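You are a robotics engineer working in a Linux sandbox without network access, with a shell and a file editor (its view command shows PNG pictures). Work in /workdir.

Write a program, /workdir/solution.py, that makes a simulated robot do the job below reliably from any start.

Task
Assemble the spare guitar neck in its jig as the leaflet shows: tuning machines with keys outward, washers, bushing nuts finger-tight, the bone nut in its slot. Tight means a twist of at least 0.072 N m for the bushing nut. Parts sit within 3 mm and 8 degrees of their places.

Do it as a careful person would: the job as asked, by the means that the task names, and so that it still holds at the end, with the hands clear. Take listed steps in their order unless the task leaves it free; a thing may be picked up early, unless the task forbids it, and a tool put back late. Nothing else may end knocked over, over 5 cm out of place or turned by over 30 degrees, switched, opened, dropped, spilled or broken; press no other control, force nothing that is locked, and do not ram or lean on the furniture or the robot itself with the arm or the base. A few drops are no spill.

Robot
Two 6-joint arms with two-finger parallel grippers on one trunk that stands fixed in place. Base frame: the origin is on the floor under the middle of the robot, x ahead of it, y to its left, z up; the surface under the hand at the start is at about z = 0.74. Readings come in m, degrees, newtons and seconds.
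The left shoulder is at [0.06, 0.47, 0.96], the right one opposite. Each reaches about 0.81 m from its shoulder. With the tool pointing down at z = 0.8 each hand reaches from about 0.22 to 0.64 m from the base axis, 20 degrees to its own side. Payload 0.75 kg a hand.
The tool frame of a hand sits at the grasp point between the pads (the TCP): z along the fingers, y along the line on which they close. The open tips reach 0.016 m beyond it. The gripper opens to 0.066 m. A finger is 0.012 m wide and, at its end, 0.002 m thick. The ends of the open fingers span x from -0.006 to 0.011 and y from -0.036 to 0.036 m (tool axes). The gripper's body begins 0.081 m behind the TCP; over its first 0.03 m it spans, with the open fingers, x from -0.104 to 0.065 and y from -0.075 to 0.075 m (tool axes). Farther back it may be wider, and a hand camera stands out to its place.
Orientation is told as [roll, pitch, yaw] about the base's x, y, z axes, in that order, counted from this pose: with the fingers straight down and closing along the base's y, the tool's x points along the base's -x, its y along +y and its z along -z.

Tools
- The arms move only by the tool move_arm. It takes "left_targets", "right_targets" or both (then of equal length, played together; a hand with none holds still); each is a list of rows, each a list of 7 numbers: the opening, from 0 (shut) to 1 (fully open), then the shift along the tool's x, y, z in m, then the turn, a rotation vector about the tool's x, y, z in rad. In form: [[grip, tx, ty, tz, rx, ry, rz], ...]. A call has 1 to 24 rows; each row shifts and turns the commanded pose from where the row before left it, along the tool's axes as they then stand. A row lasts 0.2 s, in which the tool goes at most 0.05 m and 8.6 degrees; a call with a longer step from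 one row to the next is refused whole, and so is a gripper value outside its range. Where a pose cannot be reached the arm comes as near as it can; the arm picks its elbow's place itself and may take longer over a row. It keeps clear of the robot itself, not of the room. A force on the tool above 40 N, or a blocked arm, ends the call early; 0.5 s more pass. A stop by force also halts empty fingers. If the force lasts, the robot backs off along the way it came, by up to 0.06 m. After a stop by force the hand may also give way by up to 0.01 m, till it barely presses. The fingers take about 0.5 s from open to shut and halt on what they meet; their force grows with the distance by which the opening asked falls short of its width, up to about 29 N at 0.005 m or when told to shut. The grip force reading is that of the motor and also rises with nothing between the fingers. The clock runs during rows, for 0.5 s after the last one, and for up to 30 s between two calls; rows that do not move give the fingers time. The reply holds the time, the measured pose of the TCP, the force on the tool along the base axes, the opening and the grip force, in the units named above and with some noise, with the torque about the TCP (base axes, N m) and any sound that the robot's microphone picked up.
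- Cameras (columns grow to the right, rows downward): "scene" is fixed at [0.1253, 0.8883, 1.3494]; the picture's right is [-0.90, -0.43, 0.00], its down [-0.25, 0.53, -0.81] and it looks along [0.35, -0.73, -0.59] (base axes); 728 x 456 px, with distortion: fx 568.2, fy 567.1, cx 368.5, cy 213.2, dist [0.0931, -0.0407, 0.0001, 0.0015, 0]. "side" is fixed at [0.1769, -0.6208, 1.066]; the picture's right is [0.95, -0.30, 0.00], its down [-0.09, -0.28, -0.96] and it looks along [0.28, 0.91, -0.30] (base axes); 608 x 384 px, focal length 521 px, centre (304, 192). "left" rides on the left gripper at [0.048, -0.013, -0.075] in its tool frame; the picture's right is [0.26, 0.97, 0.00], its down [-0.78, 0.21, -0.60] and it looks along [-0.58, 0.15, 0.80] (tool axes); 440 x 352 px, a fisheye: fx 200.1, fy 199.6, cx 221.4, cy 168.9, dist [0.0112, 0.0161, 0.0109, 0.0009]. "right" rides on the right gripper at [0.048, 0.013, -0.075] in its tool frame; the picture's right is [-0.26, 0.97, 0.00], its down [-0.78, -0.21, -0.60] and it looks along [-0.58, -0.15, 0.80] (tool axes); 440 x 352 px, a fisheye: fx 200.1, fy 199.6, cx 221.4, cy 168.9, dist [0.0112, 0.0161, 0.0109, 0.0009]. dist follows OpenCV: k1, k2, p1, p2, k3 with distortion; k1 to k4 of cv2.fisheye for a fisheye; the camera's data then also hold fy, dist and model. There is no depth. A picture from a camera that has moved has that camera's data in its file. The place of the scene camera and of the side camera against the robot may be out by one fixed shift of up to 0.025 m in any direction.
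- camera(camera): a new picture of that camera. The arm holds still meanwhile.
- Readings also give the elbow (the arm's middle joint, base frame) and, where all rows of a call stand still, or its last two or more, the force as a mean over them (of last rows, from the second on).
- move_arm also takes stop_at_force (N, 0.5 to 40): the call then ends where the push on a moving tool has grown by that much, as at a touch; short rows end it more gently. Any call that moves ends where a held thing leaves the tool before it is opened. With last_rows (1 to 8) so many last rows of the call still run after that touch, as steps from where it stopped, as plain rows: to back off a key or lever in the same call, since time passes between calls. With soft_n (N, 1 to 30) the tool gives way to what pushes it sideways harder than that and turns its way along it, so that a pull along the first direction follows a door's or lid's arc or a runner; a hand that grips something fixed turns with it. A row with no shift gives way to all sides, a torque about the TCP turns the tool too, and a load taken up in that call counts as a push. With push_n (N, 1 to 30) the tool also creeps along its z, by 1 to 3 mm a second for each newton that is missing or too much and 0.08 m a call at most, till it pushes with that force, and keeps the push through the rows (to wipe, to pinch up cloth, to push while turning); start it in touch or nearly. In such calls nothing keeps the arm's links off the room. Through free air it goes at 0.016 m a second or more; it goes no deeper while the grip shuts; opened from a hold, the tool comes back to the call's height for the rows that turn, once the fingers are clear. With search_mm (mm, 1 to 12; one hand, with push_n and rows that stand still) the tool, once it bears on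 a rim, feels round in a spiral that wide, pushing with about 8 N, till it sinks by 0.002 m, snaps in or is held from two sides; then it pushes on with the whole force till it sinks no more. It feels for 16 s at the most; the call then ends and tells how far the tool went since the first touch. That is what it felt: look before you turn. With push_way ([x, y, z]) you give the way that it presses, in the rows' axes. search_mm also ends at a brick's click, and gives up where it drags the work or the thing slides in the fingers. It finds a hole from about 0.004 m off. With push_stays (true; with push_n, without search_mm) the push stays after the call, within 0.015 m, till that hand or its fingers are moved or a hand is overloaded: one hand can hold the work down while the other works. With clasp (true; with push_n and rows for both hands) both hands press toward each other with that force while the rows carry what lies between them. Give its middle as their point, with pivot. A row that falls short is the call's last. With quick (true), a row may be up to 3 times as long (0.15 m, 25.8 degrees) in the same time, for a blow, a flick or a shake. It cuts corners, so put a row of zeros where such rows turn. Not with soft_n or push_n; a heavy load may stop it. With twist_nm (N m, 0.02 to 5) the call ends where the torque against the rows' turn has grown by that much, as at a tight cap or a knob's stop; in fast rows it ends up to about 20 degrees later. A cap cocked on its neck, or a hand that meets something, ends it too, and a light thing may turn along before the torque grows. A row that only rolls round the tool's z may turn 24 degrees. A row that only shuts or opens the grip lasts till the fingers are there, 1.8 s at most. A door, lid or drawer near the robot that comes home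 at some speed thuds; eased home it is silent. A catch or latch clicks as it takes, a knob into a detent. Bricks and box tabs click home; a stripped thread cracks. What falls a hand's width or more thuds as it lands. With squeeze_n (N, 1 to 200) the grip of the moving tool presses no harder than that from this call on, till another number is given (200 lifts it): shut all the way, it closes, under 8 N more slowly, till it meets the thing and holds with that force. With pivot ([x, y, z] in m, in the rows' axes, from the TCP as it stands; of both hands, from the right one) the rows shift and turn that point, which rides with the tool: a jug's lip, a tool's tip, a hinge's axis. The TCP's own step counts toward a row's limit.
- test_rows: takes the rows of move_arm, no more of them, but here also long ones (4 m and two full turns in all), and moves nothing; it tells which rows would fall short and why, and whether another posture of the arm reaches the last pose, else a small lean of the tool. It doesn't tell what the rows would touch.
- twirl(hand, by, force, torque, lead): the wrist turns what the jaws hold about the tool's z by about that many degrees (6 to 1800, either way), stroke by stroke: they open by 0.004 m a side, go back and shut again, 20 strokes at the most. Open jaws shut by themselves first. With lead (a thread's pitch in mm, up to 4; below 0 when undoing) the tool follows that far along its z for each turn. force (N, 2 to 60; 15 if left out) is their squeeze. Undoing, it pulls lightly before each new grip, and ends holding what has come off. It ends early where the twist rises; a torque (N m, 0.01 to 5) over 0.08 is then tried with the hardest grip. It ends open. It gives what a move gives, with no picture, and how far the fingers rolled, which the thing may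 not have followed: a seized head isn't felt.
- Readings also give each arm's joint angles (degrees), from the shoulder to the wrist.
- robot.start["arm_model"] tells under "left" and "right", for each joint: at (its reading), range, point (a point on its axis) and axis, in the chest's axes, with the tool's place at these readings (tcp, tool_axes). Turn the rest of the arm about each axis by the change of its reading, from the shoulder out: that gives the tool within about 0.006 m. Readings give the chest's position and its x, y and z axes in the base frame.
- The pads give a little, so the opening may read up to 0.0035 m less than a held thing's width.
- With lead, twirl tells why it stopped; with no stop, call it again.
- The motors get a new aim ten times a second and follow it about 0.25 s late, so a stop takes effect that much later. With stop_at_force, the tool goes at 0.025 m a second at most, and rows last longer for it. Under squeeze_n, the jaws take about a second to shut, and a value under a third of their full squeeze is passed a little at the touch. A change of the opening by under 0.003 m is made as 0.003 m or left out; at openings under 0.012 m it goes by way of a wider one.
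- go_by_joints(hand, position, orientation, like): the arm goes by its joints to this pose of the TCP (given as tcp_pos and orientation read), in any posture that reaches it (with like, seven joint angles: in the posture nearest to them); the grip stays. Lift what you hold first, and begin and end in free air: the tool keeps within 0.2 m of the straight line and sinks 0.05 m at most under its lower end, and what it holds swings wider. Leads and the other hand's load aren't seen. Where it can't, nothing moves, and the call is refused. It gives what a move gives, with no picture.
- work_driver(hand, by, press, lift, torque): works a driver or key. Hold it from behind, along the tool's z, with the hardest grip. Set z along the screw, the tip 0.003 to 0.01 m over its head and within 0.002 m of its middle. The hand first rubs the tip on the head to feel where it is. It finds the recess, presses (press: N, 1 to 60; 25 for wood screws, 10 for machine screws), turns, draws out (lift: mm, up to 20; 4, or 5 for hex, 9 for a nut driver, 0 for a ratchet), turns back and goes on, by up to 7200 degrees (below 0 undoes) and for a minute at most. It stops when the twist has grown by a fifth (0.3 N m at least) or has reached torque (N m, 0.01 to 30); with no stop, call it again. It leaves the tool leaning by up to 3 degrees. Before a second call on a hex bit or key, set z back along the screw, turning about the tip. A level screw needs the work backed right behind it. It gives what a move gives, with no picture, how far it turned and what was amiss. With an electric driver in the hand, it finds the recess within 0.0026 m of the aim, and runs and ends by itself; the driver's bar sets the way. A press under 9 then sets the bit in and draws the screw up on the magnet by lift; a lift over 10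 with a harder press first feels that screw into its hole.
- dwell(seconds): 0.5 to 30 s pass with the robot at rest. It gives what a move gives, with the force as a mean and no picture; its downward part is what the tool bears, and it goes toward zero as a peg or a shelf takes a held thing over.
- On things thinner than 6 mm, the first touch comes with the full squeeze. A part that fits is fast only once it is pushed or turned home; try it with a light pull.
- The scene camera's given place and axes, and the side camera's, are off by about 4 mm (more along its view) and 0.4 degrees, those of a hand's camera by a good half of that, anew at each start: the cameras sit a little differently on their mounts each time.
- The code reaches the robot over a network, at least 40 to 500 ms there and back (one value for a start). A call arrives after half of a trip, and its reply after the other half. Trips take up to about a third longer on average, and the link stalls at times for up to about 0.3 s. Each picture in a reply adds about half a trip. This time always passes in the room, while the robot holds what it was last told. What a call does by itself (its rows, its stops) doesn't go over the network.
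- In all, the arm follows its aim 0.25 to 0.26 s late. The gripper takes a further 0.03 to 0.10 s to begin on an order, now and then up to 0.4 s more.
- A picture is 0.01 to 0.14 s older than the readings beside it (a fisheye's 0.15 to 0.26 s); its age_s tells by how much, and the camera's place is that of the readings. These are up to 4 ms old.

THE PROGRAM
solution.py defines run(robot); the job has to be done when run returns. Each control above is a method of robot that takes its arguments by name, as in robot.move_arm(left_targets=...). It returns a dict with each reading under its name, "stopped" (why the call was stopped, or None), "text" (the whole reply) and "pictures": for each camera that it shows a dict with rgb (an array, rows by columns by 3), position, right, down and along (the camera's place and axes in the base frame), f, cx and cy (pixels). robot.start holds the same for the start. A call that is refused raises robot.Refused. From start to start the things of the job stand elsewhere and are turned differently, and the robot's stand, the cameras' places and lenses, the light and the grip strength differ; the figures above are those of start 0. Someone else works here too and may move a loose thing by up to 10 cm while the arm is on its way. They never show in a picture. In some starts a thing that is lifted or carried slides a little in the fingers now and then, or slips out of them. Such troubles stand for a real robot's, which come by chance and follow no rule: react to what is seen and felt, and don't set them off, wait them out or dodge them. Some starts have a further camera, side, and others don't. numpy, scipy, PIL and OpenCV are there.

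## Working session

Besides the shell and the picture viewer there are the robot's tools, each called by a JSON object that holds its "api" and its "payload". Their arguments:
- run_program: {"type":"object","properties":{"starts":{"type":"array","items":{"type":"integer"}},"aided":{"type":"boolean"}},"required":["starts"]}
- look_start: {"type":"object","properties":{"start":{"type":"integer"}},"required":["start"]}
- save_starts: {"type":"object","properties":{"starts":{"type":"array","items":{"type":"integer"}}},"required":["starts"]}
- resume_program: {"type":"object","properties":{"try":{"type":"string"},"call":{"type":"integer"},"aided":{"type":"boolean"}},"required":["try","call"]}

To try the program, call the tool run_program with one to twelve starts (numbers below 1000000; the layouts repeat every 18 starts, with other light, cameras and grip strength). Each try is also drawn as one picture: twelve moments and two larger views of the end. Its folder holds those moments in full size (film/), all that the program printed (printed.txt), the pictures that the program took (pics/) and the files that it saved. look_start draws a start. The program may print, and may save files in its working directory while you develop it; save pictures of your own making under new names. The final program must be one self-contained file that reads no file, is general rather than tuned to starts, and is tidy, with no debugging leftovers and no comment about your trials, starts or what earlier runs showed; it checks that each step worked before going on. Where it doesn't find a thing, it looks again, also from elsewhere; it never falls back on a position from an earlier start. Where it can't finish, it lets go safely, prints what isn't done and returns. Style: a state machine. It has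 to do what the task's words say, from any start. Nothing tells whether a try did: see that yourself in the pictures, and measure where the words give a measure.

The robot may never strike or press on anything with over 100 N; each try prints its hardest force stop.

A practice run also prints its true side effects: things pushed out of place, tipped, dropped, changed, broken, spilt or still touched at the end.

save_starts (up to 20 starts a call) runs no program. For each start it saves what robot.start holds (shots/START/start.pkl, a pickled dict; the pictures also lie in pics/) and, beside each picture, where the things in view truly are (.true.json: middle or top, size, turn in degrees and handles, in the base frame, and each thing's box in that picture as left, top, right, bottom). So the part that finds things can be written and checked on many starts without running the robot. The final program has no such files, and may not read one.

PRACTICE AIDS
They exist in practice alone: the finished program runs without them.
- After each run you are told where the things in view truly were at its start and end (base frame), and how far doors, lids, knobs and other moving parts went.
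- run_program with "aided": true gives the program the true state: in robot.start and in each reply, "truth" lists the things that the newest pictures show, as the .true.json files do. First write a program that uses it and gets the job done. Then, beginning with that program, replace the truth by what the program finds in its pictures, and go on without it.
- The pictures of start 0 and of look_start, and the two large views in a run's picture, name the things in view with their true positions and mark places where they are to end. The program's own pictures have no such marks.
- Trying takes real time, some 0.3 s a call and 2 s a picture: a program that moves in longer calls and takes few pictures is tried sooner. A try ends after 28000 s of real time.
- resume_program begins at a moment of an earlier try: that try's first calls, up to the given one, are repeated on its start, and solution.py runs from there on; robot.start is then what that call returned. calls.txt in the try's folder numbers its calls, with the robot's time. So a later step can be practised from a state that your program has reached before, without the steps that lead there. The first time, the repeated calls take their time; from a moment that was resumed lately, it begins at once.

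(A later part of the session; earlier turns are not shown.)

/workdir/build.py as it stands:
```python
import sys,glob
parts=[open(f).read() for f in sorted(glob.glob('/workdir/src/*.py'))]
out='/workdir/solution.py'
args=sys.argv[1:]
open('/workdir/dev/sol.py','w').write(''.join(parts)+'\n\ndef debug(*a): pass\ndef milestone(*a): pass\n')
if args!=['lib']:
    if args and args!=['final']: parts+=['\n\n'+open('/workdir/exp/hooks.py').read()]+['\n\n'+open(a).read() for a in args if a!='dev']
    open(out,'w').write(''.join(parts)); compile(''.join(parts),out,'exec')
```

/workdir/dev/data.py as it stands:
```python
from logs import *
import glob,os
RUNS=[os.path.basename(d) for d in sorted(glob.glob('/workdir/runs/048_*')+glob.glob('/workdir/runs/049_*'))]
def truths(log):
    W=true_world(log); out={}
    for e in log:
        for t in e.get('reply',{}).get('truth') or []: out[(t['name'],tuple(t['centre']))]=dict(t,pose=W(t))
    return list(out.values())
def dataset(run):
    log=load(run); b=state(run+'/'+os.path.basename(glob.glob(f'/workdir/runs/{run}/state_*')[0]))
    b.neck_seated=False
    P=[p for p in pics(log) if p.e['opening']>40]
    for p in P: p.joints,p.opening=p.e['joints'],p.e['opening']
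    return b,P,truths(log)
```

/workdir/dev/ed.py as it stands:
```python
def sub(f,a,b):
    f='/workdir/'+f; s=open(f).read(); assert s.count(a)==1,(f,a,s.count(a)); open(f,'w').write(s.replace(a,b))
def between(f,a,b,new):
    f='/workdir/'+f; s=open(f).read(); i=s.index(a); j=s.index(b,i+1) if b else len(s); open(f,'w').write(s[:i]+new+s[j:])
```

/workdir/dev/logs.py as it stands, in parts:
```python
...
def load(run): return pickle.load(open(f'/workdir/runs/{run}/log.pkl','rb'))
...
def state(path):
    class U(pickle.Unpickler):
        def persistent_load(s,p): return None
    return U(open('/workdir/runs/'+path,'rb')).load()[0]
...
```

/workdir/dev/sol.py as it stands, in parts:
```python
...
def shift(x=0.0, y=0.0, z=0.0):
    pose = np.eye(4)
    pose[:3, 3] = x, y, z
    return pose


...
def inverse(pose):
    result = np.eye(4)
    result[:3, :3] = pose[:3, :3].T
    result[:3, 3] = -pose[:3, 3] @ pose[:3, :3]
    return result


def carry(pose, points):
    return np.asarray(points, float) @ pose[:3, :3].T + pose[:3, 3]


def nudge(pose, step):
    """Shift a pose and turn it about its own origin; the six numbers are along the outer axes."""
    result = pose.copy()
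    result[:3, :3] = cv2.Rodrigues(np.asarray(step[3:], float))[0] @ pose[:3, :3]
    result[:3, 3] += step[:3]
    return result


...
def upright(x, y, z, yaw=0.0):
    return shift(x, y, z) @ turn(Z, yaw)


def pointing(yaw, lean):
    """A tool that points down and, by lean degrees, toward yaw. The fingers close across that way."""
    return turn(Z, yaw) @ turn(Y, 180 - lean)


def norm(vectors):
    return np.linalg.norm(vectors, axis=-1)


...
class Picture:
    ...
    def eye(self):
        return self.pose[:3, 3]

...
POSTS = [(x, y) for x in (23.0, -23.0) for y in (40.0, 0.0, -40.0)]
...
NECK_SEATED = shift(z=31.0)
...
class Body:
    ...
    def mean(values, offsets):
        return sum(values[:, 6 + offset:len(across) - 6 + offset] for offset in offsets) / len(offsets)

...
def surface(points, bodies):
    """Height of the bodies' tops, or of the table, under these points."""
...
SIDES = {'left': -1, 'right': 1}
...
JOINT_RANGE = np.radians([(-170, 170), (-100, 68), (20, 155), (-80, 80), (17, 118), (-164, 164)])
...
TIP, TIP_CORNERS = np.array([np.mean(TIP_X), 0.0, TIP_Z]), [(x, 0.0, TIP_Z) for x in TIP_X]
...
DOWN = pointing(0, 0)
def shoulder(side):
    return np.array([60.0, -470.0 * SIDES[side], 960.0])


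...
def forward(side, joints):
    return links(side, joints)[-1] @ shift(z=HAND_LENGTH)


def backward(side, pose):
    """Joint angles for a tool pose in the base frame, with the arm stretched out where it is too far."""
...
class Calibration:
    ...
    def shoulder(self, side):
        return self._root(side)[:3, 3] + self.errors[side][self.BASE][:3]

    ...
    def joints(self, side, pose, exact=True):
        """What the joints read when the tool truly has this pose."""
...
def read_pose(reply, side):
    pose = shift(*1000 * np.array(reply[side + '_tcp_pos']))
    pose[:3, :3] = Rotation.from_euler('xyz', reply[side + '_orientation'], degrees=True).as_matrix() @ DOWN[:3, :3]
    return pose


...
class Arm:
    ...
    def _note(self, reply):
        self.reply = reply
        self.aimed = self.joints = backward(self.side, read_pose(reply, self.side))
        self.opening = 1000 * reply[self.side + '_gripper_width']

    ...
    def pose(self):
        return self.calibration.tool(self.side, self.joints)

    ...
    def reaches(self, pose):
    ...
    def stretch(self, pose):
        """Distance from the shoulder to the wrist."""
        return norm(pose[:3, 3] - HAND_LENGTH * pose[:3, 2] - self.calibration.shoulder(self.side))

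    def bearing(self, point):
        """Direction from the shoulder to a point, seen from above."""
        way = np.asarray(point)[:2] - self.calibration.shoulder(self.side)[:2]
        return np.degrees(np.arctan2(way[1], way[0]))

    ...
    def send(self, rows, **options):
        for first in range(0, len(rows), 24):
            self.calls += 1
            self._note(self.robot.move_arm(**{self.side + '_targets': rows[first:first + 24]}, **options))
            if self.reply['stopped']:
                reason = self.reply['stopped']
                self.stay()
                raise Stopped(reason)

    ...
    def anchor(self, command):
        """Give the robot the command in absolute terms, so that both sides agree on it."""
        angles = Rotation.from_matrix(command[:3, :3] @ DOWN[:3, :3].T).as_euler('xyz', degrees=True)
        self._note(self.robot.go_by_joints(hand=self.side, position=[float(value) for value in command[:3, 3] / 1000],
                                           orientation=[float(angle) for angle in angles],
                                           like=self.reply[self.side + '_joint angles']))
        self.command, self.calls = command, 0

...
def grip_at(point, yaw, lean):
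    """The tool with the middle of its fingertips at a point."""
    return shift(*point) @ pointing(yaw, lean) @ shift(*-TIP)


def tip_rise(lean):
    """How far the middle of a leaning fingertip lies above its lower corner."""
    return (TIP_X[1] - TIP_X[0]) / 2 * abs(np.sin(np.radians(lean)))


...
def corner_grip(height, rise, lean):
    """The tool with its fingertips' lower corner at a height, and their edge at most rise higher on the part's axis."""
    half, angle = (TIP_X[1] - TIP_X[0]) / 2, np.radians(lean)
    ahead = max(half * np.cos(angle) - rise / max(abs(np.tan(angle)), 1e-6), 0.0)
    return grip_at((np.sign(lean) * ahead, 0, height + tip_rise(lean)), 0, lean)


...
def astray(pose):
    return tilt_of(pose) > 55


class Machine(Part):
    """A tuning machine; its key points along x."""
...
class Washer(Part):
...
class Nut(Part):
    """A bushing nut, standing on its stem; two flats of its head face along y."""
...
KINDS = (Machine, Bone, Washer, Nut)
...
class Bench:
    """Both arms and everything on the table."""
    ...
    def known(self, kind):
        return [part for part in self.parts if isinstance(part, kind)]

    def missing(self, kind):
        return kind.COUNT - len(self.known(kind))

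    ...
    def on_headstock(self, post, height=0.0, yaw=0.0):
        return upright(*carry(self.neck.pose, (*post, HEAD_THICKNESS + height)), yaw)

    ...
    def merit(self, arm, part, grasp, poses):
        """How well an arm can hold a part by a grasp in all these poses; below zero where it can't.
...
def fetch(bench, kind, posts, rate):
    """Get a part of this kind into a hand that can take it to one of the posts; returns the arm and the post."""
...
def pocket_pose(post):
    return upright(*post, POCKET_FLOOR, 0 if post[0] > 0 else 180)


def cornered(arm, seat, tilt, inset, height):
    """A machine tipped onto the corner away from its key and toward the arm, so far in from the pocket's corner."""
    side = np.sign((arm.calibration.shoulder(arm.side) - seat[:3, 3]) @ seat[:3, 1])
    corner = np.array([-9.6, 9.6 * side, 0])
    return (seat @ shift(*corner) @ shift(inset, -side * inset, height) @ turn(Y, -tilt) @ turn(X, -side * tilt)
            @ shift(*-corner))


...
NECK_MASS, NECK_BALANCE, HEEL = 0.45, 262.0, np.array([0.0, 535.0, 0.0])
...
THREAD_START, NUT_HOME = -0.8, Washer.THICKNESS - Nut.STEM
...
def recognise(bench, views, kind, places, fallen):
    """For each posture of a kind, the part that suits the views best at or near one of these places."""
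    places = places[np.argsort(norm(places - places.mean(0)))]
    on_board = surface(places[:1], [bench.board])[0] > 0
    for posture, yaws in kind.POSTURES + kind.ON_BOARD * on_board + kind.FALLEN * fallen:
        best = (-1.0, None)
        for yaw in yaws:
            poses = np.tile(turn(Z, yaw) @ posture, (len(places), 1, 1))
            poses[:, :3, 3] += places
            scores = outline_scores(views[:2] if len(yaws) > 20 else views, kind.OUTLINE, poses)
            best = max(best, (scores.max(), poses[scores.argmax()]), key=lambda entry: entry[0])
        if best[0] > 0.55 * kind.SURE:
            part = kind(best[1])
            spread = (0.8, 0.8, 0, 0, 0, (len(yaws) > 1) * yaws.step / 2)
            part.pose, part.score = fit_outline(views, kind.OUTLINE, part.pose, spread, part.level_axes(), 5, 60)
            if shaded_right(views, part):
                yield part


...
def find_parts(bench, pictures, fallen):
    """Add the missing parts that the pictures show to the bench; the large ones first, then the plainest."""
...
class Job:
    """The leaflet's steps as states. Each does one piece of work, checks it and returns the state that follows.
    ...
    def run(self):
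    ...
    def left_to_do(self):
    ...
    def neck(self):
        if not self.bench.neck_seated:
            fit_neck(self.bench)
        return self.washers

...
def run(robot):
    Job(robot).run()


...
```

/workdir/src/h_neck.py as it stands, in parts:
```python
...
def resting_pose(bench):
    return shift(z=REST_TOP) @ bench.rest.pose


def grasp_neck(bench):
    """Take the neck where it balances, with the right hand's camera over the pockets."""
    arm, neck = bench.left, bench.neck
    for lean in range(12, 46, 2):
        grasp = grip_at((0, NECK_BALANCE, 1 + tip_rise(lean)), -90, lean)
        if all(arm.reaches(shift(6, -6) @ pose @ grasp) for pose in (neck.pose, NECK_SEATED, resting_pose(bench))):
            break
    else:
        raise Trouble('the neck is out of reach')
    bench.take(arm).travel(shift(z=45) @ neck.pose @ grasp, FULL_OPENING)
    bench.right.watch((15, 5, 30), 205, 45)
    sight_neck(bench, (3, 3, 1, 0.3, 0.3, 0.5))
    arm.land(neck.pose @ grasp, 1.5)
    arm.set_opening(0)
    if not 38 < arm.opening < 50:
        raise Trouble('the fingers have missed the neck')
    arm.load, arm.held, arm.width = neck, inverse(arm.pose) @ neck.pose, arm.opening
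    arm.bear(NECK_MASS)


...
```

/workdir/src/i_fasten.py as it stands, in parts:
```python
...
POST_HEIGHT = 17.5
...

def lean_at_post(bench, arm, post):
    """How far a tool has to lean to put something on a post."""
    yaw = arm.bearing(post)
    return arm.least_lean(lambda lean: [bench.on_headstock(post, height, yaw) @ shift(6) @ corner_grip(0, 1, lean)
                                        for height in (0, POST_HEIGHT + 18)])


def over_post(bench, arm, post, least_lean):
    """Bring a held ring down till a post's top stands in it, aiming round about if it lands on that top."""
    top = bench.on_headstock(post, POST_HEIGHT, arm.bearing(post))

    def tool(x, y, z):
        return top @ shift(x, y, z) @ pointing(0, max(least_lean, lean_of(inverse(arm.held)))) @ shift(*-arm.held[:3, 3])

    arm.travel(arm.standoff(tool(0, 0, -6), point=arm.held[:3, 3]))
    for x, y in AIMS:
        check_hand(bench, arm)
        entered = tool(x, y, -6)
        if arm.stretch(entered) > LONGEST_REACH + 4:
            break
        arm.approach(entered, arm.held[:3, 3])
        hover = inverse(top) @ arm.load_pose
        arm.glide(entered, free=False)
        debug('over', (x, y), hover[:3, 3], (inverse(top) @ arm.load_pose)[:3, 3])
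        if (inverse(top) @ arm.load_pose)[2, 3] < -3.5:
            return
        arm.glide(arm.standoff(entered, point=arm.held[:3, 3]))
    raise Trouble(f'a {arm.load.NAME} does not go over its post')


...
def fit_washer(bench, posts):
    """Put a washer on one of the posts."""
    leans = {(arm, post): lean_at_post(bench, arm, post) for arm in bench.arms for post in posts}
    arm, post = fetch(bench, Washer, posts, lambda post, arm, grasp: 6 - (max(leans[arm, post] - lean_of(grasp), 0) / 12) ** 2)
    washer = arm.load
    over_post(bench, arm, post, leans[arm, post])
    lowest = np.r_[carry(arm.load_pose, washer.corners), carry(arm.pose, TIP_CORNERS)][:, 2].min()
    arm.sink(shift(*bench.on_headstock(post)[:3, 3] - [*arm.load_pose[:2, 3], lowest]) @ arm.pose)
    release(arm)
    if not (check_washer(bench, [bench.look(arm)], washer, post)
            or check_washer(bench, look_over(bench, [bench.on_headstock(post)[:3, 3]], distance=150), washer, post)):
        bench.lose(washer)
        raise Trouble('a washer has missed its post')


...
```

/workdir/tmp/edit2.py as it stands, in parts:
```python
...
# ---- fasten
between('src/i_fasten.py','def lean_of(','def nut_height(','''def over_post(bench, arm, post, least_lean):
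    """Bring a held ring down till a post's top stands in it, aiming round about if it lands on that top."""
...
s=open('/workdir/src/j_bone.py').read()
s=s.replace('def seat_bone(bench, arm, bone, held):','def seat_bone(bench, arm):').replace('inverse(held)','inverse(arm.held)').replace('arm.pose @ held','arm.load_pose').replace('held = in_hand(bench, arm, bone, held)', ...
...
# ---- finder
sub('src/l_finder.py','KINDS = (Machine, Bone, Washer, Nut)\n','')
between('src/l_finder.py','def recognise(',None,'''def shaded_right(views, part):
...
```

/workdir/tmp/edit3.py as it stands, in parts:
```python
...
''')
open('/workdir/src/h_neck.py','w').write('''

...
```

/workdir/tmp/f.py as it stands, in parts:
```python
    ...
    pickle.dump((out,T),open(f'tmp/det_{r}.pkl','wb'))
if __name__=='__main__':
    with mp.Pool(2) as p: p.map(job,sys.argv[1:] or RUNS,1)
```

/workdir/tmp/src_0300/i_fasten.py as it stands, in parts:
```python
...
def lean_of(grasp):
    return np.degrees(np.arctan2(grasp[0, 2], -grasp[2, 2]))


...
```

{"api": "run_program", "payload": {"starts": [0,11,23,13], "aided": true}}

```text
start 0: the program ran to its end; ended at 123 s after 66 calls; force stops 0; side effects: none; picture: runs/050_start0/film.png
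truly, at the start (base frame, m): guitar neck middle [0.633, 0.215, 0.775], turned -90.0 degrees; tuning machine middle [0.39, 0.483, 0.76], turned 97.0 degrees; washer middle [0.383, 0.117, 0.749], turned -96.0 degrees; tuning machine middle [0.358, 0.346, 0.76], turned -98.0 degrees; washer middle [0.375, 0.076, 0.749], turned -71.0 degrees; tuning machine middle [0.436, 0.217, 0.76], turned 27.0 degrees; washer middle [0.403, 0.043, 0.757], turned -90.0 degrees; tuning machine middle [0.403, 0.398, 0.76], turned -80.0 degrees; washer middle [0.403, 0.007, 0.757], turned -90.0 degrees; tuning machine middle [0.433, 0.559, 0.76], turned -110.0 degrees; washer middle [0.363, -0.029, 0.749], turned -91.0 degrees; tuning machine middle [0.347, 0.27, 0.76], turned -62.0 degrees; washer middle [0.403, -0.065, 0.757], turned -90.0 degrees; bone nut middle [0.383, -0.103, 0.76], turned -90.0 degrees; bushing nut middle [0.364, 0.44, 0.746], turned 124.0 degrees; bushing nut middle [0.604, 0.255, 0.746], turned -33.0 degrees
truly, at the end (base frame, m): guitar neck middle [0.633, 0.215, 0.775], turned -90.0 degrees; tuning machine middle [0.39, 0.483, 0.76], turned 97.0 degrees; washer middle [0.383, 0.117, 0.749], turned -96.0 degrees; tuning machine middle [0.358, 0.346, 0.76], turned -98.0 degrees; washer middle [0.375, 0.076, 0.749], turned -71.0 degrees; tuning machine middle [0.436, 0.217, 0.76], turned 27.0 degrees; washer middle [0.403, 0.043, 0.757], turned -90.0 degrees; tuning machine middle [0.403, 0.398, 0.76], turned -80.0 degrees; washer middle [0.403, 0.007, 0.757], turned -90.0 degrees; tuning machine middle [0.433, 0.559, 0.76], turned -110.0 degrees; washer middle [0.363, -0.029, 0.749], turned -91.0 degrees; tuning machine middle [0.347, 0.27, 0.76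], turned -62.0 degrees; washer middle [0.403, -0.065, 0.757], turned -90.0 degrees; bone nut middle [0.383, -0.103, 0.76], turned -90.0 degrees; bushing nut middle [0.364, 0.44, 0.746], turned 124.0 degrees; bushing nut middle [0.604, 0.255, 0.746], turned -33.0 degrees
CRASH TypeError("can't multiply sequence by non-int of type 'numpy.bool'") [('run', 2467), ('run', 2427), ('run', 2322), ('survey', 2360), ('survey', 2209), ('find_parts', 2298), ('recognise', 2268)]

start 11: the program ran to its end; ended at 123 s after 66 calls; force stops 0; side effects: none; picture: runs/050_start11/film.png
truly, at the start (base frame, m): guitar neck middle [0.633, 0.215, 0.775], turned -90.0 degrees; tuning machine middle [0.408, 0.401, 0.76], turned 125.0 degrees; washer middle [0.374, 0.122, 0.749], turned -97.0 degrees; tuning machine middle [0.406, 0.533, 0.76], turned -68.0 degrees; washer middle [0.403, 0.079, 0.757], turned -90.0 degrees; tuning machine middle [0.453, 0.106, 0.76], turned -131.0 degrees; washer middle [0.374, 0.045, 0.749], turned -98.0 degrees; tuning machine middle [0.448, 0.315, 0.76], turned -88.0 degrees; washer middle [0.403, 0.007, 0.757], turned -90.0 degrees; tuning machine middle [0.342, 0.329, 0.76], turned 19.0 degrees; washer middle [0.38, -0.025, 0.749], turned -95.0 degrees; tuning machine middle [0.35, 0.212, 0.76], turned 92.0 degrees; washer middle [0.417, -0.065, 0.749], turned -86.0 degrees; bone nut middle [0.383, -0.103, 0.76], turned -90.0 degrees; bushing nut middle [0.59, 0.294, 0.746], turned -108.0 degrees; bushing nut middle [0.327, 0.172, 0.746], turned 99.0 degrees
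truly, at the end (base frame, m): guitar neck middle [0.633, 0.215, 0.775], turned -90.0 degrees; tuning machine middle [0.408, 0.401, 0.76], turned 125.0 degrees; washer middle [0.374, 0.122, 0.749], turned -97.0 degrees; tuning machine middle [0.406, 0.533, 0.76], turned -68.0 degrees; washer middle [0.403, 0.079, 0.757], turned -90.0 degrees; tuning machine middle [0.453, 0.106, 0.76], turned -131.0 degrees; washer middle [0.374, 0.045, 0.749], turned -98.0 degrees; tuning machine middle [0.448, 0.315, 0.76], turned -88.0 degrees; washer middle [0.403, 0.007, 0.757], turned -90.0 degrees; tuning machine middle [0.342, 0.329, 0.76], turned 19.0 degrees; washer middle [0.38, -0.025, 0.749], turned -95.0 degrees; tuning machine middle [0.35, 0.212, 0.76], turned 92.0 degrees; washer middle [0.417, -0.065, 0.749], turned -86.0 degrees; bone nut middle [0.383, -0.103, 0.76], turned -90.0 degrees; bushing nut middle [0.59, 0.294, 0.746], turned -108.0 degrees; bushing nut middle [0.327, 0.172, 0.746], turned 99.0 degrees
CRASH TypeError("can't multiply sequence by non-int of type 'numpy.bool'") [('run', 2467), ('run', 2427), ('run', 2322), ('survey', 2360), ('survey', 2209), ('find_parts', 2298), ('recognise', 2268)]

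start 23: the program ran to its end; ended at 95 s after 67 calls; force stops 0; side effects: none; picture: runs/050_start23/film.png
truly, at the start (base frame, m): guitar neck middle [0.533, 0.115, 0.775], turned -90.0 degrees; tuning machine middle [0.33, 0.478, 0.76], turned -96.0 degrees; washer middle [0.284, 0.026, 0.749], turned -83.0 degrees; tuning machine middle [0.256, 0.248, 0.76], turned 80.0 degrees; washer middle [0.279, -0.012, 0.749], turned -98.0 degrees; tuning machine middle [0.352, 0.238, 0.76], turned 43.0 degrees; washer middle [0.316, -0.043, 0.749], turned -92.0 degrees; tuning machine middle [0.244, 0.38, 0.76], turned 63.0 degrees; washer middle [0.282, -0.087, 0.749], turned -103.0 degrees; tuning machine middle [0.239, 0.116, 0.76], turned -135.0 degrees; washer middle [0.286, -0.124, 0.749], turned -84.0 degrees; tuning machine middle [0.323, 0.099, 0.76], turned -112.0 degrees; washer middle [0.273, -0.162, 0.749], turned -88.0 degrees; bone nut middle [0.283, -0.203, 0.76], turned -90.0 degrees; bushing nut middle [0.469, 0.01, 0.746], turned 115.0 degrees; bushing nut middle [0.269, -0.229, 0.754], turned -174.0 degrees
truly, at the end (base frame, m): guitar neck middle [0.533, 0.115, 0.775], turned -90.0 degrees; tuning machine middle [0.33, 0.478, 0.76], turned -96.0 degrees; washer middle [0.284, 0.026, 0.749], turned -83.0 degrees; tuning machine middle [0.256, 0.248, 0.76], turned 80.0 degrees; washer middle [0.279, -0.012, 0.749], turned -98.0 degrees; tuning machine middle [0.352, 0.238, 0.76], turned 43.0 degrees; washer middle [0.316, -0.043, 0.749], turned -92.0 degrees; tuning machine middle [0.244, 0.38, 0.76], turned 63.0 degrees; washer middle [0.282, -0.087, 0.749], turned -103.0 degrees; tuning machine middle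 [0.239, 0.116, 0.76], turned -135.0 degrees; washer middle [0.286, -0.124, 0.749], turned -84.0 degrees; tuning machine middle [0.323, 0.099, 0.76], turned -112.0 degrees; washer middle [0.273, -0.162, 0.749], turned -88.0 degrees; bone nut middle [0.283, -0.203, 0.76], turned -90.0 degrees; bushing nut middle [0.469, 0.01, 0.746], turned 115.0 degrees; bushing nut middle [0.269, -0.229, 0.754], turned -174.0 degrees
CRASH TypeError("can't multiply sequence by non-int of type 'numpy.bool'") [('run', 2467), ('run', 2427), ('run', 2322), ('survey', 2360), ('survey', 2209), ('find_parts', 2298), ('recognise', 2268)]

start 13: the program ran to its end; ended at 110 s after 67 calls; force stops 0; side effects: none; picture: runs/050_start13/film.png
truly, at the start (base frame, m): guitar neck middle [0.583, 0.115, 0.775], turned -90.0 degrees; tuning machine middle [0.34, 0.323, 0.76], turned 84.0 degrees; washer middle [0.364, 0.018, 0.753], turned -84.0 degrees; tuning machine middle [0.319, 0.394, 0.76], turned -53.0 degrees; washer middle [0.353, -0.021, 0.757], turned -90.0 degrees; tuning machine middle [0.293, 0.243, 0.76], turned -87.0 degrees; washer middle [0.326, -0.056, 0.749], turned -107.0 degrees; tuning machine middle [0.406, 0.277, 0.76], turned 163.0 degrees; washer middle [0.353, -0.093, 0.757], turned -90.0 degrees; tuning machine middle [0.314, 0.139, 0.76], turned 100.0 degrees; washer middle [0.353, -0.129, 0.757], turned -90.0 degrees; tuning machine middle [0.401, -0.141, 0.76], turned 131.0 degrees; washer middle [0.327, -0.167, 0.749], turned -91.0 degrees; bone nut middle [0.333, -0.203, 0.76], turned -90.0 degrees; bushing nut middle [0.535, 0.158, 0.746], turned 179.0 degrees; bushing nut middle [0.395, 0.044, 0.746], turned -138.0 degrees
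truly, at the end (base frame, m): guitar neck middle [0.583, 0.115, 0.775], turned -90.0 degrees; tuning machine middle [0.34, 0.323, 0.76], turned 84.0 degrees; tuning machine middle [0.319, 0.394, 0.76], turned -53.0 degrees; washer middle [0.353, -0.021, 0.757], turned -90.0 degrees; tuning machine middle [0.293, 0.243, 0.76], turned -87.0 degrees; washer middle [0.326, -0.056, 0.749], turned -107.0 degrees; tuning machine middle [0.406, 0.277, 0.76], turned 163.0 degrees; washer middle [0.353, -0.093, 0.757], turned -90.0 degrees; tuning machine middle [0.314, 0.139, 0.76], turned 100.0 degrees; washer middle [0.353, -0.129, 0.757], turned -90.0 degrees; tuning machine middle [0.401, -0.141, 0.76], turned 131.0 degrees; washer middle [0.327, -0.167, 0.749], turned -91.0 degrees; bone nut middle [0.333, -0.203, 0.76], turned -90.0 degrees; bushing nut middle [0.535, 0.158, 0.746], turned 179.0 degrees; bushing nut middle [0.395, 0.044, 0.746], turned -138.0 degrees; bushing nut middle [0.365, 0.137, 0.746], turned 53.0 degrees
CRASH TypeError("can't multiply sequence by non-int of type 'numpy.bool'") [('run', 2467), ('run', 2427), ('run', 2322), ('survey', 2360), ('survey', 2209), ('find_parts', 2298), ('recognise', 2268)]
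```

```bash
cd /workdir; dev/py - <<'EOF'
from ed import *
sub('src/l_finder.py',"on_board = surface(places[:1], [bench.board])[0] > 0","on_board = bool(surface(places[0], [bench.board]))")
EOF
python3 build.py lib
cat > dev/mock.py <<'EOF'
"""Kinematic mock: checks control flow and planning on the recorded surveys."""
from data import *
import sol,time,traceback,copy,multiprocessing as mp
cv2.setNumThreads(1)
class Refused(Exception): pass
class Fake:
    Refused=Refused
    def __init__(s,b,log):
        s.b=b; s.cmd={a.side:forward(a.side,a.joints) for a in b.arms}; s.w={k:66. for k in SIDES}; s.n=0; s.t=0; s.worst=[]
        for a in b.arms: a.command=s.cmd[a.side].copy(); a.robot=s; a.friction.terms*=0; a.friction.learn=lambda *a:None; a.load=None; a.held=np.eye(4); a.width=0
    def reply(s):
        r=dict(stopped=None); s.n+=1
        for k,c in s.cmd.items():
            r[k+'_tcp_pos']=c[:3,3]/1000; r[k+'_orientation']=Rotation.from_matrix(c[:3,:3]@DOWN[:3,:3].T).as_euler('xyz',degrees=True); r[k+'_gripper_width']=s.w[k]/1000; r[k+'_joint angles']=[0]*7
        return r
    def move_arm(s,**kw):
        for a in s.b.arms:
            k=a.side
            for row in kw.get(k+'_targets',[]):
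                assert norm(row[1:4])<.05 and norm(row[4:])<.15 and 0<=row[0]<=1,row
                s.cmd[k]=s.cmd[k]@nudge(np.eye(4),np.r_[1000*np.array(row[1:4]),row[4:]]); s.t+=.2
                j=backward(k,s.cmd[k]); over=np.degrees(np.maximum(JOINT_RANGE[:,0]-j,j-JOINT_RANGE[:,1]))
                if over.max()>4: s.worst.append((STATE[0],k,int(over.argmax()),round(over.max())))
                if row[0]>0: s.w[k]=66*row[0]
                elif a.load is None:
                    tip=carry(a.pose,TIP); p=min(s.b.parts,key=lambda p:norm(p.centre-tip))
                    s.w[k]=44 if norm(p.centre-tip)>25 else 10.4 if isinstance(p,Nut) else np.mean(p.HANDLE_GRIP if astray(p.pose) else p.GRIP)
        s.t+=.8
        return s.reply()
    def go_by_joints(s,hand,position,orientation,like):
        s.cmd[hand]=read_pose({hand+'_tcp_pos':position,hand+'_orientation':orientation},hand); s.t+=1; return s.reply()
STATE=['']
def job(r):
    b0,P,T=dataset(r); f=f'tmp/mock_{r}.pkl'; b=b0
    b.located=list(b.bodies); b.lost=[]; b.phantoms=[]; b.oriented=list(b.arms); b.random=np.random.default_rng(0); b.whim=0
    for body in b.bodies: body.corners=np.concatenate([np.r_[p.lower,p.upper] for p in body.solids])
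    out=[]; sol.debug=lambda *a: out.append(' '.join(str(np.round(x) if isinstance(x,np.ndarray) else x) for x in a)) if a[0] in('fetch','TROUBLE') else None
    if os.path.exists(f): b.parts=pickle.load(open(f,'rb'))
    else: find_parts(b,P,False); pickle.dump(b.parts,open(f,'wb'))
    line=r[4:]+' found '+str([len(b.known(k)) for k in KINDS])+' inverted %d'%sum(astray(p.pose) for p in b.parts)
    for i in range(b.missing(Nut)): b.parts.append(Nut(upright(88,130+60*i,0)))
    for i in range(b.missing(Washer)): b.parts.append(Washer(upright(-100,-200+30*i,0)))
    b.robot=Fake(b,None)
    class Pic: fits={b.neck:(100,100)}
    Bench.look=lambda s,arm:Pic
    sol.fit_outline=lambda pictures,outline,pose,*a,**k:(pose,1.2); sol.recognise=lambda *a:[]; sol.shaded_right=lambda *a:True
    sol.nut_height=lambda *a:NUT_HOME; real=sol.twist_nut
    def tw(arm,poses,flats,stepwise): return real(arm,poses,flats,False)[0],True
    sol.twist_nut=tw
    sol.survey=lambda *a:None; sol.search_near=lambda *a:None
    def ms(j): STATE[0]=j.state and j.state.__name__
    sol.milestone=ms
    j=Job.__new__(Job); j.bench=b; j.state=j.machines; j.surveys,j.troubles,j.fewest_left=1,0,np.inf; j.PATIENCE=1; t0=time.time()
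    sol.print=lambda *a:None
    try: j.run()
    except Exception: out.append('TROUBLE '+traceback.format_exc(limit=-3))
    sol.twist_nut=real
    open(f'tmp/mock_{r}.txt','w').write('\n'.join(out)+'\n')
    w={}
    for e in b.robot.worst: w[e[:3]]=max(w.get(e[:3],0),e[3])
    print(line,'left',len(j.left_to_do()),'picks',sum(o[0]=='f' for o in out),'cpu',round(time.time()-t0),'t',round(b.robot.t),w,[o for o in out if o[0]=='T'][:1],flush=True)
if __name__=='__main__':
    with mp.Pool(2,maxtasksperchild=1) as p: p.map(job,sys.argv[1:] or RUNS,1)
EOF
time dev/py dev/mock.py 048_start11 048_start23
```

```text
start11 found [6, 1, 6, 6] inverted 2 left 14 picks 10 cpu 7 t 425 {} ["TROUBLE neck Trouble('the neck is out of reach')"]
start23 found [6, 1, 6, 5] inverted 0 left 0 picks 24 cpu 15 t 1008 {('nuts', 'right', 4): 17, ('nuts', 'right', 3): 90} []
real	1m13.097s
user	2m8.894s
sys	0m0.670s
```

```bash
cd /workdir; cat tmp/mock_048_start23.txt; cat > tmp/t.py <<'EOF'
from data import *
for r in RUNS:
    b=state(r+'/'+os.path.basename(glob.glob(f'/workdir/runs/{r}/state_*')[0])); arm=b.left
    s=''
    for lean in range(12,56,6):
        grasp = grip_at((0, NECK_BALANCE, 1 + tip_rise(lean)), -90, lean); p=shift(6,-6)@b.neck.pose@grasp
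        j=np.degrees(b.calibration.joints('left',p,exact=False))
        s+=' %d:%d/%d/%d%s'%(lean,arm.stretch(p),j[3],j[4],'' if arm.reaches(p) else '!')
    print(r[4:],b.calibration.shoulder('left').round(),s)
log=load(RUNS[0]); print([(j['range']) for j in log[0]['reply']['arm_model']['left']['joints']] if 'joints' in log[0]['reply']['arm_model']['left'] else log[0]['reply']['arm_model']['left'])
EOF
dev/py tmp/t.py
```

```text
fetch tuning machine [-189.  252.   -0.] 0 (23.0, 40.0) right -16 None
fetch tuning machine [-55. 353.  -0.] 0 (23.0, 0.0) left 12 [-68.  50.]
fetch tuning machine [-68.  50.   0.] 0 (23.0, 0.0) right -12 None
fetch tuning machine [-160.  500.    0.] 0 (23.0, -40.0) left 4 [-68.  75.]
fetch tuning machine [-68.  75.   0.] 0 (23.0, -40.0) right -16 None
fetch tuning machine [-108.  229.   -0.] 0 (-23.0, 40.0) left 16 [-68.  50.]
fetch tuning machine [-68.  50.   0.] 0 (-23.0, 40.0) right 0 None
fetch tuning machine [-147.  370.    0.] 0 (-23.0, 0.0) left 8 [-68.  75.]
fetch tuning machine [-68.  75.   0.] 0 (-23.0, 0.0) right -16 None
fetch tuning machine [-101.  605.   -0.] 0 (-23.0, -40.0) left -4 [-68.  75.]
fetch tuning machine [-68.  75.   0.] 0 (-23.0, -40.0) right -16 None
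fetch washer [-133.  152.    8.] 0 (23.0, 40.0) right 0 None
fetch washer [-101.   82.    8.] 0 (23.0, 0.0) right 0 None
fetch washer [-138.  113.    8.] 0 (23.0, -40.0) right 0 None
fetch washer [-131.    1.    8.] 0 (-23.0, 40.0) right 0 None
fetch washer [-136.   38.    8.] 0 (-23.0, 0.0) right 0 None
fetch washer [-144.  -37.    8.] 0 (-23.0, -40.0) right 0 None
fetch bushing nut [-66.  28.   0.] 0 (23.0, 40.0) right 24 None
fetch bushing nut [-148. -104.    8.] 0 (23.0, 0.0) right 0 None
fetch bushing nut [-72. 177.   0.] 0 (23.0, -40.0) right 4 None
fetch bushing nut [  29. -108.   -0.] 0 (-23.0, 40.0) right 8 None
fetch bushing nut [ 52. 135.  -0.] 0 (-23.0, 0.0) right 36 None
fetch bushing nut [ 88. 130.   0.] 0 (-23.0, -40.0) right 16 None
fetch bone nut [-134.  -78.   15.] 0 None right 0 None
start11 [-462.  498.  222.]  12:617/-9/89! 18:610/-15/87! 24:604/-22/81! 30:599/-28/77! 36:595/-35/74! 42:592/-42/74! 48:591/-49/74! 54:591/-55/75!
start23 [-371.  595.  218.]  12:576/-11/70 18:565/-17/65 24:555/-25/60 30:546/-33/57 36:538/-42/56 42:532/-51/55 48:527/-59/56 54:524/-67/58
start3 [-453.  490.  220.]  12:606/-17/86! 18:600/-23/77! 24:594/-29/73 30:589/-36/70 36:585/-43/69 42:583/-50/69 48:582/-56/69 54:581/-63/71!
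start7 [-454.  495.  221.]  12:609/-11/86! 18:602/-17/78! 24:596/-24/73! 30:591/-31/71 36:587/-38/69 42:585/-44/69 48:583/-51/69 54:583/-57/71!
start116 [-407.  596.  220.]  12:607/-9/85! 18:597/-15/73! 24:587/-22/66 30:579/-30/62 36:571/-38/59 42:566/-46/58 48:561/-54/58 54:558/-62/59
start154 [-460.  497.  222.]  12:615/-9/88! 18:608/-15/86! 24:602/-22/79! 30:597/-28/75! 36:594/-35/73! 42:591/-42/72! 48:589/-49/72! 54:589/-55/73!
start174 [-455.  497.  221.]  12:610/-9/86! 18:603/-16/79! 24:597/-22/74! 30:592/-29/71 36:588/-36/69 42:585/-43/69 48:584/-49/69 54:584/-56/71!
start193 [-397.  598.  220.]  12:600/-7/75! 18:589/-13/66 24:580/-20/61 30:571/-28/57 36:564/-36/54 42:558/-44/53 48:553/-53/54 54:550/-61/55
start212 [-460.  496.  222.]  12:615/-10/88! 18:608/-16/86! 24:602/-22/79! 30:597/-29/75! 36:593/-36/73! 42:591/-43/72! 48:589/-49/72! 54:589/-56/73!
start231 [-462.  493.  223.]  12:616/-14/89! 18:609/-20/87! 24:603/-26/81! 30:599/-33/77! 36:595/-40/75! 42:593/-46/74! 48:591/-53/74! 54:591/-59/76!
start269 [-455.  496.  221.]  12:610/-10/86! 18:603/-16/79! 24:597/-23/74! 30:592/-30/71 36:588/-37/70 42:586/-44/69 48:584/-50/70 54:584/-57/71!
start56 [-447.  495.  219.]  12:602/-12/77! 18:595/-18/72 24:589/-25/68 30:584/-32/66 36:580/-39/65 42:577/-46/64 48:576/-53/65 54:575/-59/67
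start76 [-454.  494.  219.]  12:608/-13/86! 18:602/-20/78! 24:596/-26/73! 30:591/-33/71 36:587/-40/69 42:584/-47/69 48:583/-53/70 54:583/-60/71!
start96 [-457.  501.  220.]  12:614/-5/87! 18:607/-11/85! 24:601/-17/77! 30:595/-24/73! 36:591/-31/71! 42:589/-38/71! 48:587/-44/71! 54:587/-51/72!
{'at': [49.46, 2.14, 0.01, 83.24, 0.03, 95.84, 49.28], 'range': [[-175.0, 175.0], [-104.0, 70.0], [0.0, 0.0], [2.0, 178.0], [-175.0, 175.0], [-105.0, 126.0], [-175.0, 175.0]], 'point': [[0.06, 0.47, -0.048], [0.06, 0.47, 0.0], [0.06, 0.47, 0.0], [0.106, 0.4163, 0.2976], [0.2355, 0.2648, 0.3137], [0.3003, 0.189, 0.3217], [0.2989, 0.1907, 0.217]], 'axis': [[0.0, 0.0, -1.0], [0.7599, 0.65, 0.0], [0.0, 0.0, 0.0], [0.7599, 0.65, 0.0], [-0.6479, 0.7575, -0.0806], [0.76, 0.65, -0.0004], [0.0141, -0.0158, 0.9998]], 'slides': [False, False, False, False, False, False, False], 'tcp': [0.2976, 0.1922, 0.122], 'tool_axes': [[-0.9999, 0.0022, 0.0134], [0.0024, 0.9999, 0.0158], [-0.0133, 0.0158, -0.9998]]}
```

```bash
cd /workdir; cat > tmp/t.py <<'EOF'
from data import *
log=load('023_start0')
for e in log:
    if e.get('side')=='left' and 'pose' in e and e['kind']!='camera' and 38<1000*e['reply']['left_gripper_width']<50: print(e['n'],round(lean_of(e['pose'])),np.degrees(e['joints']).round(1)); break
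EOF
dev/py tmp/t.py
dev/py - <<'EOF'
from ed import *
sub('src/h_neck.py','''    for lean in range(12, 46, 2):
        grasp = grip_at((0, NECK_BALANCE, 1 + tip_rise(lean)), -90, lean)
        if all(arm.reaches(shift(6, -6) @ pose @ grasp) for pose in (neck.pose, NECK_SEATED, resting_pose(bench))):
''','''    for spare, lean in itertools.product((6, 3, 0), range(12, 43, 2)):
        grasp = grip_at((0, NECK_BALANCE, 1 + tip_rise(lean)), -90, lean)
        if all(arm.reaches(shift(spare, -spare) @ pose @ grasp) for pose in (neck.pose, NECK_SEATED, resting_pose(bench))):
''')
between('src/i_fasten.py','def lean_at_post(','def over_post(','''def leans_at_post(bench, arm, post):
    """The least and the most that a tool can lean while it puts something on a post."""
    leans = [lean for lean in range(0, 46, 2) if all(
        arm.reaches(bench.on_headstock(post, height, arm.bearing(post)) @ shift(6) @ corner_grip(0, 1, lean))
        for height in (0, POST_HEIGHT + 18))]
    return (min(leans), max(leans)) if leans else (180, 180)


def post_rating(bench, posts, most_tilt):
    """Rates a grasp of a ring by how far the ring would have to tilt, and the tool to lean, at a post."""
    leans = {(arm, post): leans_at_post(bench, arm, post) for arm in bench.arms for post in posts}

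    def rate(post, arm, grasp):
        lean = np.clip(lean_of(grasp), *leans[arm, post])
        return 6 - 6 * ((lean - lean_of(grasp)) / most_tilt) ** 2 - lean / 20

    return rate


''')
sub('src/i_fasten.py','def over_post(bench, arm, post, least_lean):','def over_post(bench, arm, post):')
sub('src/i_fasten.py','''arm.bearing(post))

    def tool(x, y, z):
        return top @ shift(x, y, z) @ pointing(0, max(least_lean, lean_of(inverse(arm.held)))) @ shift(*-arm.held[:3, 3])
''','''arm.bearing(post))
    least, most = leans_at_post(bench, arm, post)

    def tool(x, y, z):
        lean = np.clip(lean_of(inverse(arm.held)), least - 2 * isinstance(arm.load, Nut), most + 4)
        return top @ shift(x, y, z) @ pointing(0, lean) @ shift(*-arm.held[:3, 3])
''')
sub('src/i_fasten.py','''    leans = {(arm, post): lean_at_post(bench, arm, post) for arm in bench.arms for post in posts}
    arm, post = fetch(bench, Washer, posts, lambda post, arm, grasp: 6 - (max(leans[arm, post] - lean_of(grasp), 0) / 12) ** 2)
''','''    arm, post = fetch(bench, Washer, posts, post_rating(bench, posts, 32))
''')
sub('src/i_fasten.py','over_post(bench, arm, post, leans[arm, post])','over_post(bench, arm, post)')
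sub('src/i_fasten.py','''    leans = {(arm, post): lean_at_post(bench, arm, post) for arm in bench.arms for post in posts}
    arm, post = fetch(bench, Nut, posts,
                      lambda post, arm, grasp: (lean_of(grasp) > leans[arm, post] - 1) * (6 - lean_of(grasp) / 12))
    over_post(bench, arm, post, -90)
''','''    arm, post = fetch(bench, Nut, posts, post_rating(bench, posts, 1))
    over_post(bench, arm, post)
''')
EOF
python3 build.py lib; time dev/py dev/mock.py
```

```text
219 28 [-13.4  65.1  39.1 -29.2  70.9  83.3]
start11 found [6, 1, 6, 6] inverted 2 left 0 picks 28 cpu 23 t 1197 {} []
start23 found [6, 1, 6, 5] inverted 0 left 0 picks 25 cpu 25 t 1036 {} []
start7 found [6, 1, 6, 5] inverted 0 left 15 picks 8 cpu 7 t 338 {} ["TROUBLE machines Trouble('no tuning machine can be reached')"]
start3 found [6, 1, 6, 6] inverted 0 left 0 picks 22 cpu 22 t 1000 {} []
start116 found [6, 1, 6, 6] inverted 0 left 2 picks 22 cpu 23 t 950 {} ["TROUBLE nuts Trouble('no bushing nut can be reached')"]
start154 found [6, 1, 6, 6] inverted 0 left 3 picks 19 cpu 17 t 866 {} ["TROUBLE nuts Trouble('no bushing nut can be reached')"]
start174 found [6, 1, 6, 6] inverted 1 left 18 picks 3 cpu 3 t 158 {} ["TROUBLE machines Trouble('no tuning machine can be reached')"]
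start193 found [6, 1, 6, 6] inverted 2 left 20 picks 0 cpu 6 t 11 {} ["TROUBLE machines Trouble('no tuning machine can be reached')"]
start212 found [6, 1, 6, 5] inverted 1 left 0 picks 25 cpu 15 t 1122 {} []
start231 found [6, 1, 6, 6] inverted 0 left 15 picks 7 cpu 5 t 287 {} ["TROUBLE machines Trouble('no tuning machine can be reached')"]
start269 found [6, 1, 6, 6] inverted 0 left 15 picks 7 cpu 7 t 275 {} ["TROUBLE machines Trouble('no tuning machine can be reached')"]
start56 found [6, 1, 6, 6] inverted 0 left 19 picks 1 cpu 2 t 52 {} ["TROUBLE machines Trouble('no tuning machine can be reached')"]
start76 found [6, 1, 6, 6] inverted 1 left 3 picks 19 cpu 14 t 843 {('nuts', 'left', 4): 4} ["TROUBLE nuts Trouble('no bushing nut can be reached')"]
start96 found [6, 1, 6, 6] inverted 0 left 0 picks 23 cpu 18 t 1030 {('machines', 'left', 4): 5} []
real	6m21.272s
user	12m17.813s
sys	0m4.201s
```

```bash
cd /workdir; for r in 048_start7 049_start174 049_start193 049_start231 049_start269 049_start56; do echo $r; tail -n 4 tmp/mock_$r.txt | cut -c1-100 | uniq; done; cat > tmp/t.py <<'EOF'
from data import *
for r in RUNS:
    b=state(r+'/'+os.path.basename(glob.glob(f'/workdir/runs/{r}/state_*')[0])); b.parts=[]; b.whim=0; b.random=np.random.default_rng(0)
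    m=Machine(np.eye(4)); s=''
    for post in POSTS[:3]:
        seat=pocket_pose(post)
        for arm in b.arms:
            ok=[l for l in range(0,50,2) if b.merit(arm,m,grip_at((0,0,5.4+tip_rise(l)),0,l),[seat,cornered(arm,seat,7,2.5,2)])>0]
            s+=' %s%s'%(arm.side[0],(ok[0],ok[-1]) if ok else '-')
        s+=' |'
    print(r[4:],b.calibration.shoulder('left').round(),b.calibration.shoulder('right').round(),s)
EOF
dev/py tmp/t.py
```

```text
048_start7
fetch tuning machine [-81. 470.   0.] 0 (-23.0, 0.0) left 8 [-68.  75.]
fetch tuning machine [-68.  75.   0.] 0 (-23.0, 0.0) left -32 None
TROUBLE machines Trouble('no tuning machine can be reached')
049_start174
fetch tuning machine [-137.  469.    0.] 0 (23.0, 0.0) left 4 [-68.  50.]
fetch tuning machine [-68.  50.   0.] 0 (23.0, 0.0) right -28 None
TROUBLE machines Trouble('no tuning machine can be reached')
049_start193
TROUBLE machines Trouble('no tuning machine can be reached')
049_start231
fetch tuning machine [-92. 218.  -0.] 0 (-23.0, 40.0) left 20 None
fetch tuning machine [-104.  315.    0.] 0 (-23.0, 0.0) left -32 None
TROUBLE machines Trouble('no tuning machine can be reached')
049_start269
fetch tuning machine [-174.  466.    0.] 0 (-23.0, 40.0) left -16 None
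fetch tuning machine [-94. 287.  -0.] 0 (-23.0, 0.0) left -32 None
TROUBLE machines Trouble('no tuning machine can be reached')
049_start56
fetch tuning machine [-110.  279.    0.] 0 (23.0, 40.0) left 28 None
TROUBLE machines Trouble('no tuning machine can be reached')
start11 [-462.  498.  222.] [-456. -442.  220.]  l(32, 48) r(42, 48) | l- r(24, 48) | l- r(12, 46) |
start23 [-371.  595.  218.] [-352. -341.  218.]  l- r(0, 40) | l- r(0, 36) | l- r(0, 30) |
start3 [-453.  490.  220.] [-458. -442.  220.]  l(26, 48) r(44, 48) | l- r(24, 48) | l- r(12, 46) |
start7 [-454.  495.  221.] [-461. -449.  220.]  l(28, 48) r- | l- r(28, 48) | l- r(16, 42) |
start116 [-407.  596.  220.] [-407. -345.  221.]  l- r(0, 40) | l- r(0, 36) | l- r(0, 32) |
start154 [-460.  497.  222.] [-460. -448.  220.]  l(30, 48) r- | l- r(26, 48) | l- r(14, 44) |
start174 [-455.  497.  221.] [-458. -448.  220.]  l(28, 48) r- | l- r(26, 48) | l- r(14, 44) |
start193 [-397.  598.  220.] [-408. -346.  220.]  l- r(0, 38) | l- r(0, 34) | l- r(0, 32) |
start212 [-460.  496.  222.] [-463. -443.  221.]  l(30, 48) r- | l- r(26, 48) | l- r(14, 46) |
start231 [-462.  493.  223.] [-445. -449.  221.]  l(30, 48) r(42, 48) | l- r(22, 48) | l- r(10, 42) |
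start269 [-455.  496.  221.] [-457. -447.  221.]  l(28, 48) r- | l- r(26, 48) | l- r(14, 44) |
start56 [-447.  495.  219.] [-453. -445.  221.]  l(24, 48) r(44, 48) | l- r(24, 48) | l- r(12, 44) |
start76 [-454.  494.  219.] [-455. -444.  221.]  l(26, 48) r(44, 48) | l- r(24, 48) | l- r(12, 44) |
start96 [-457.  501.  220.] [-447. -448.  219.]  l(32, 48) r(44, 48) | l- r(22, 48) | l- r(12, 42) |
```

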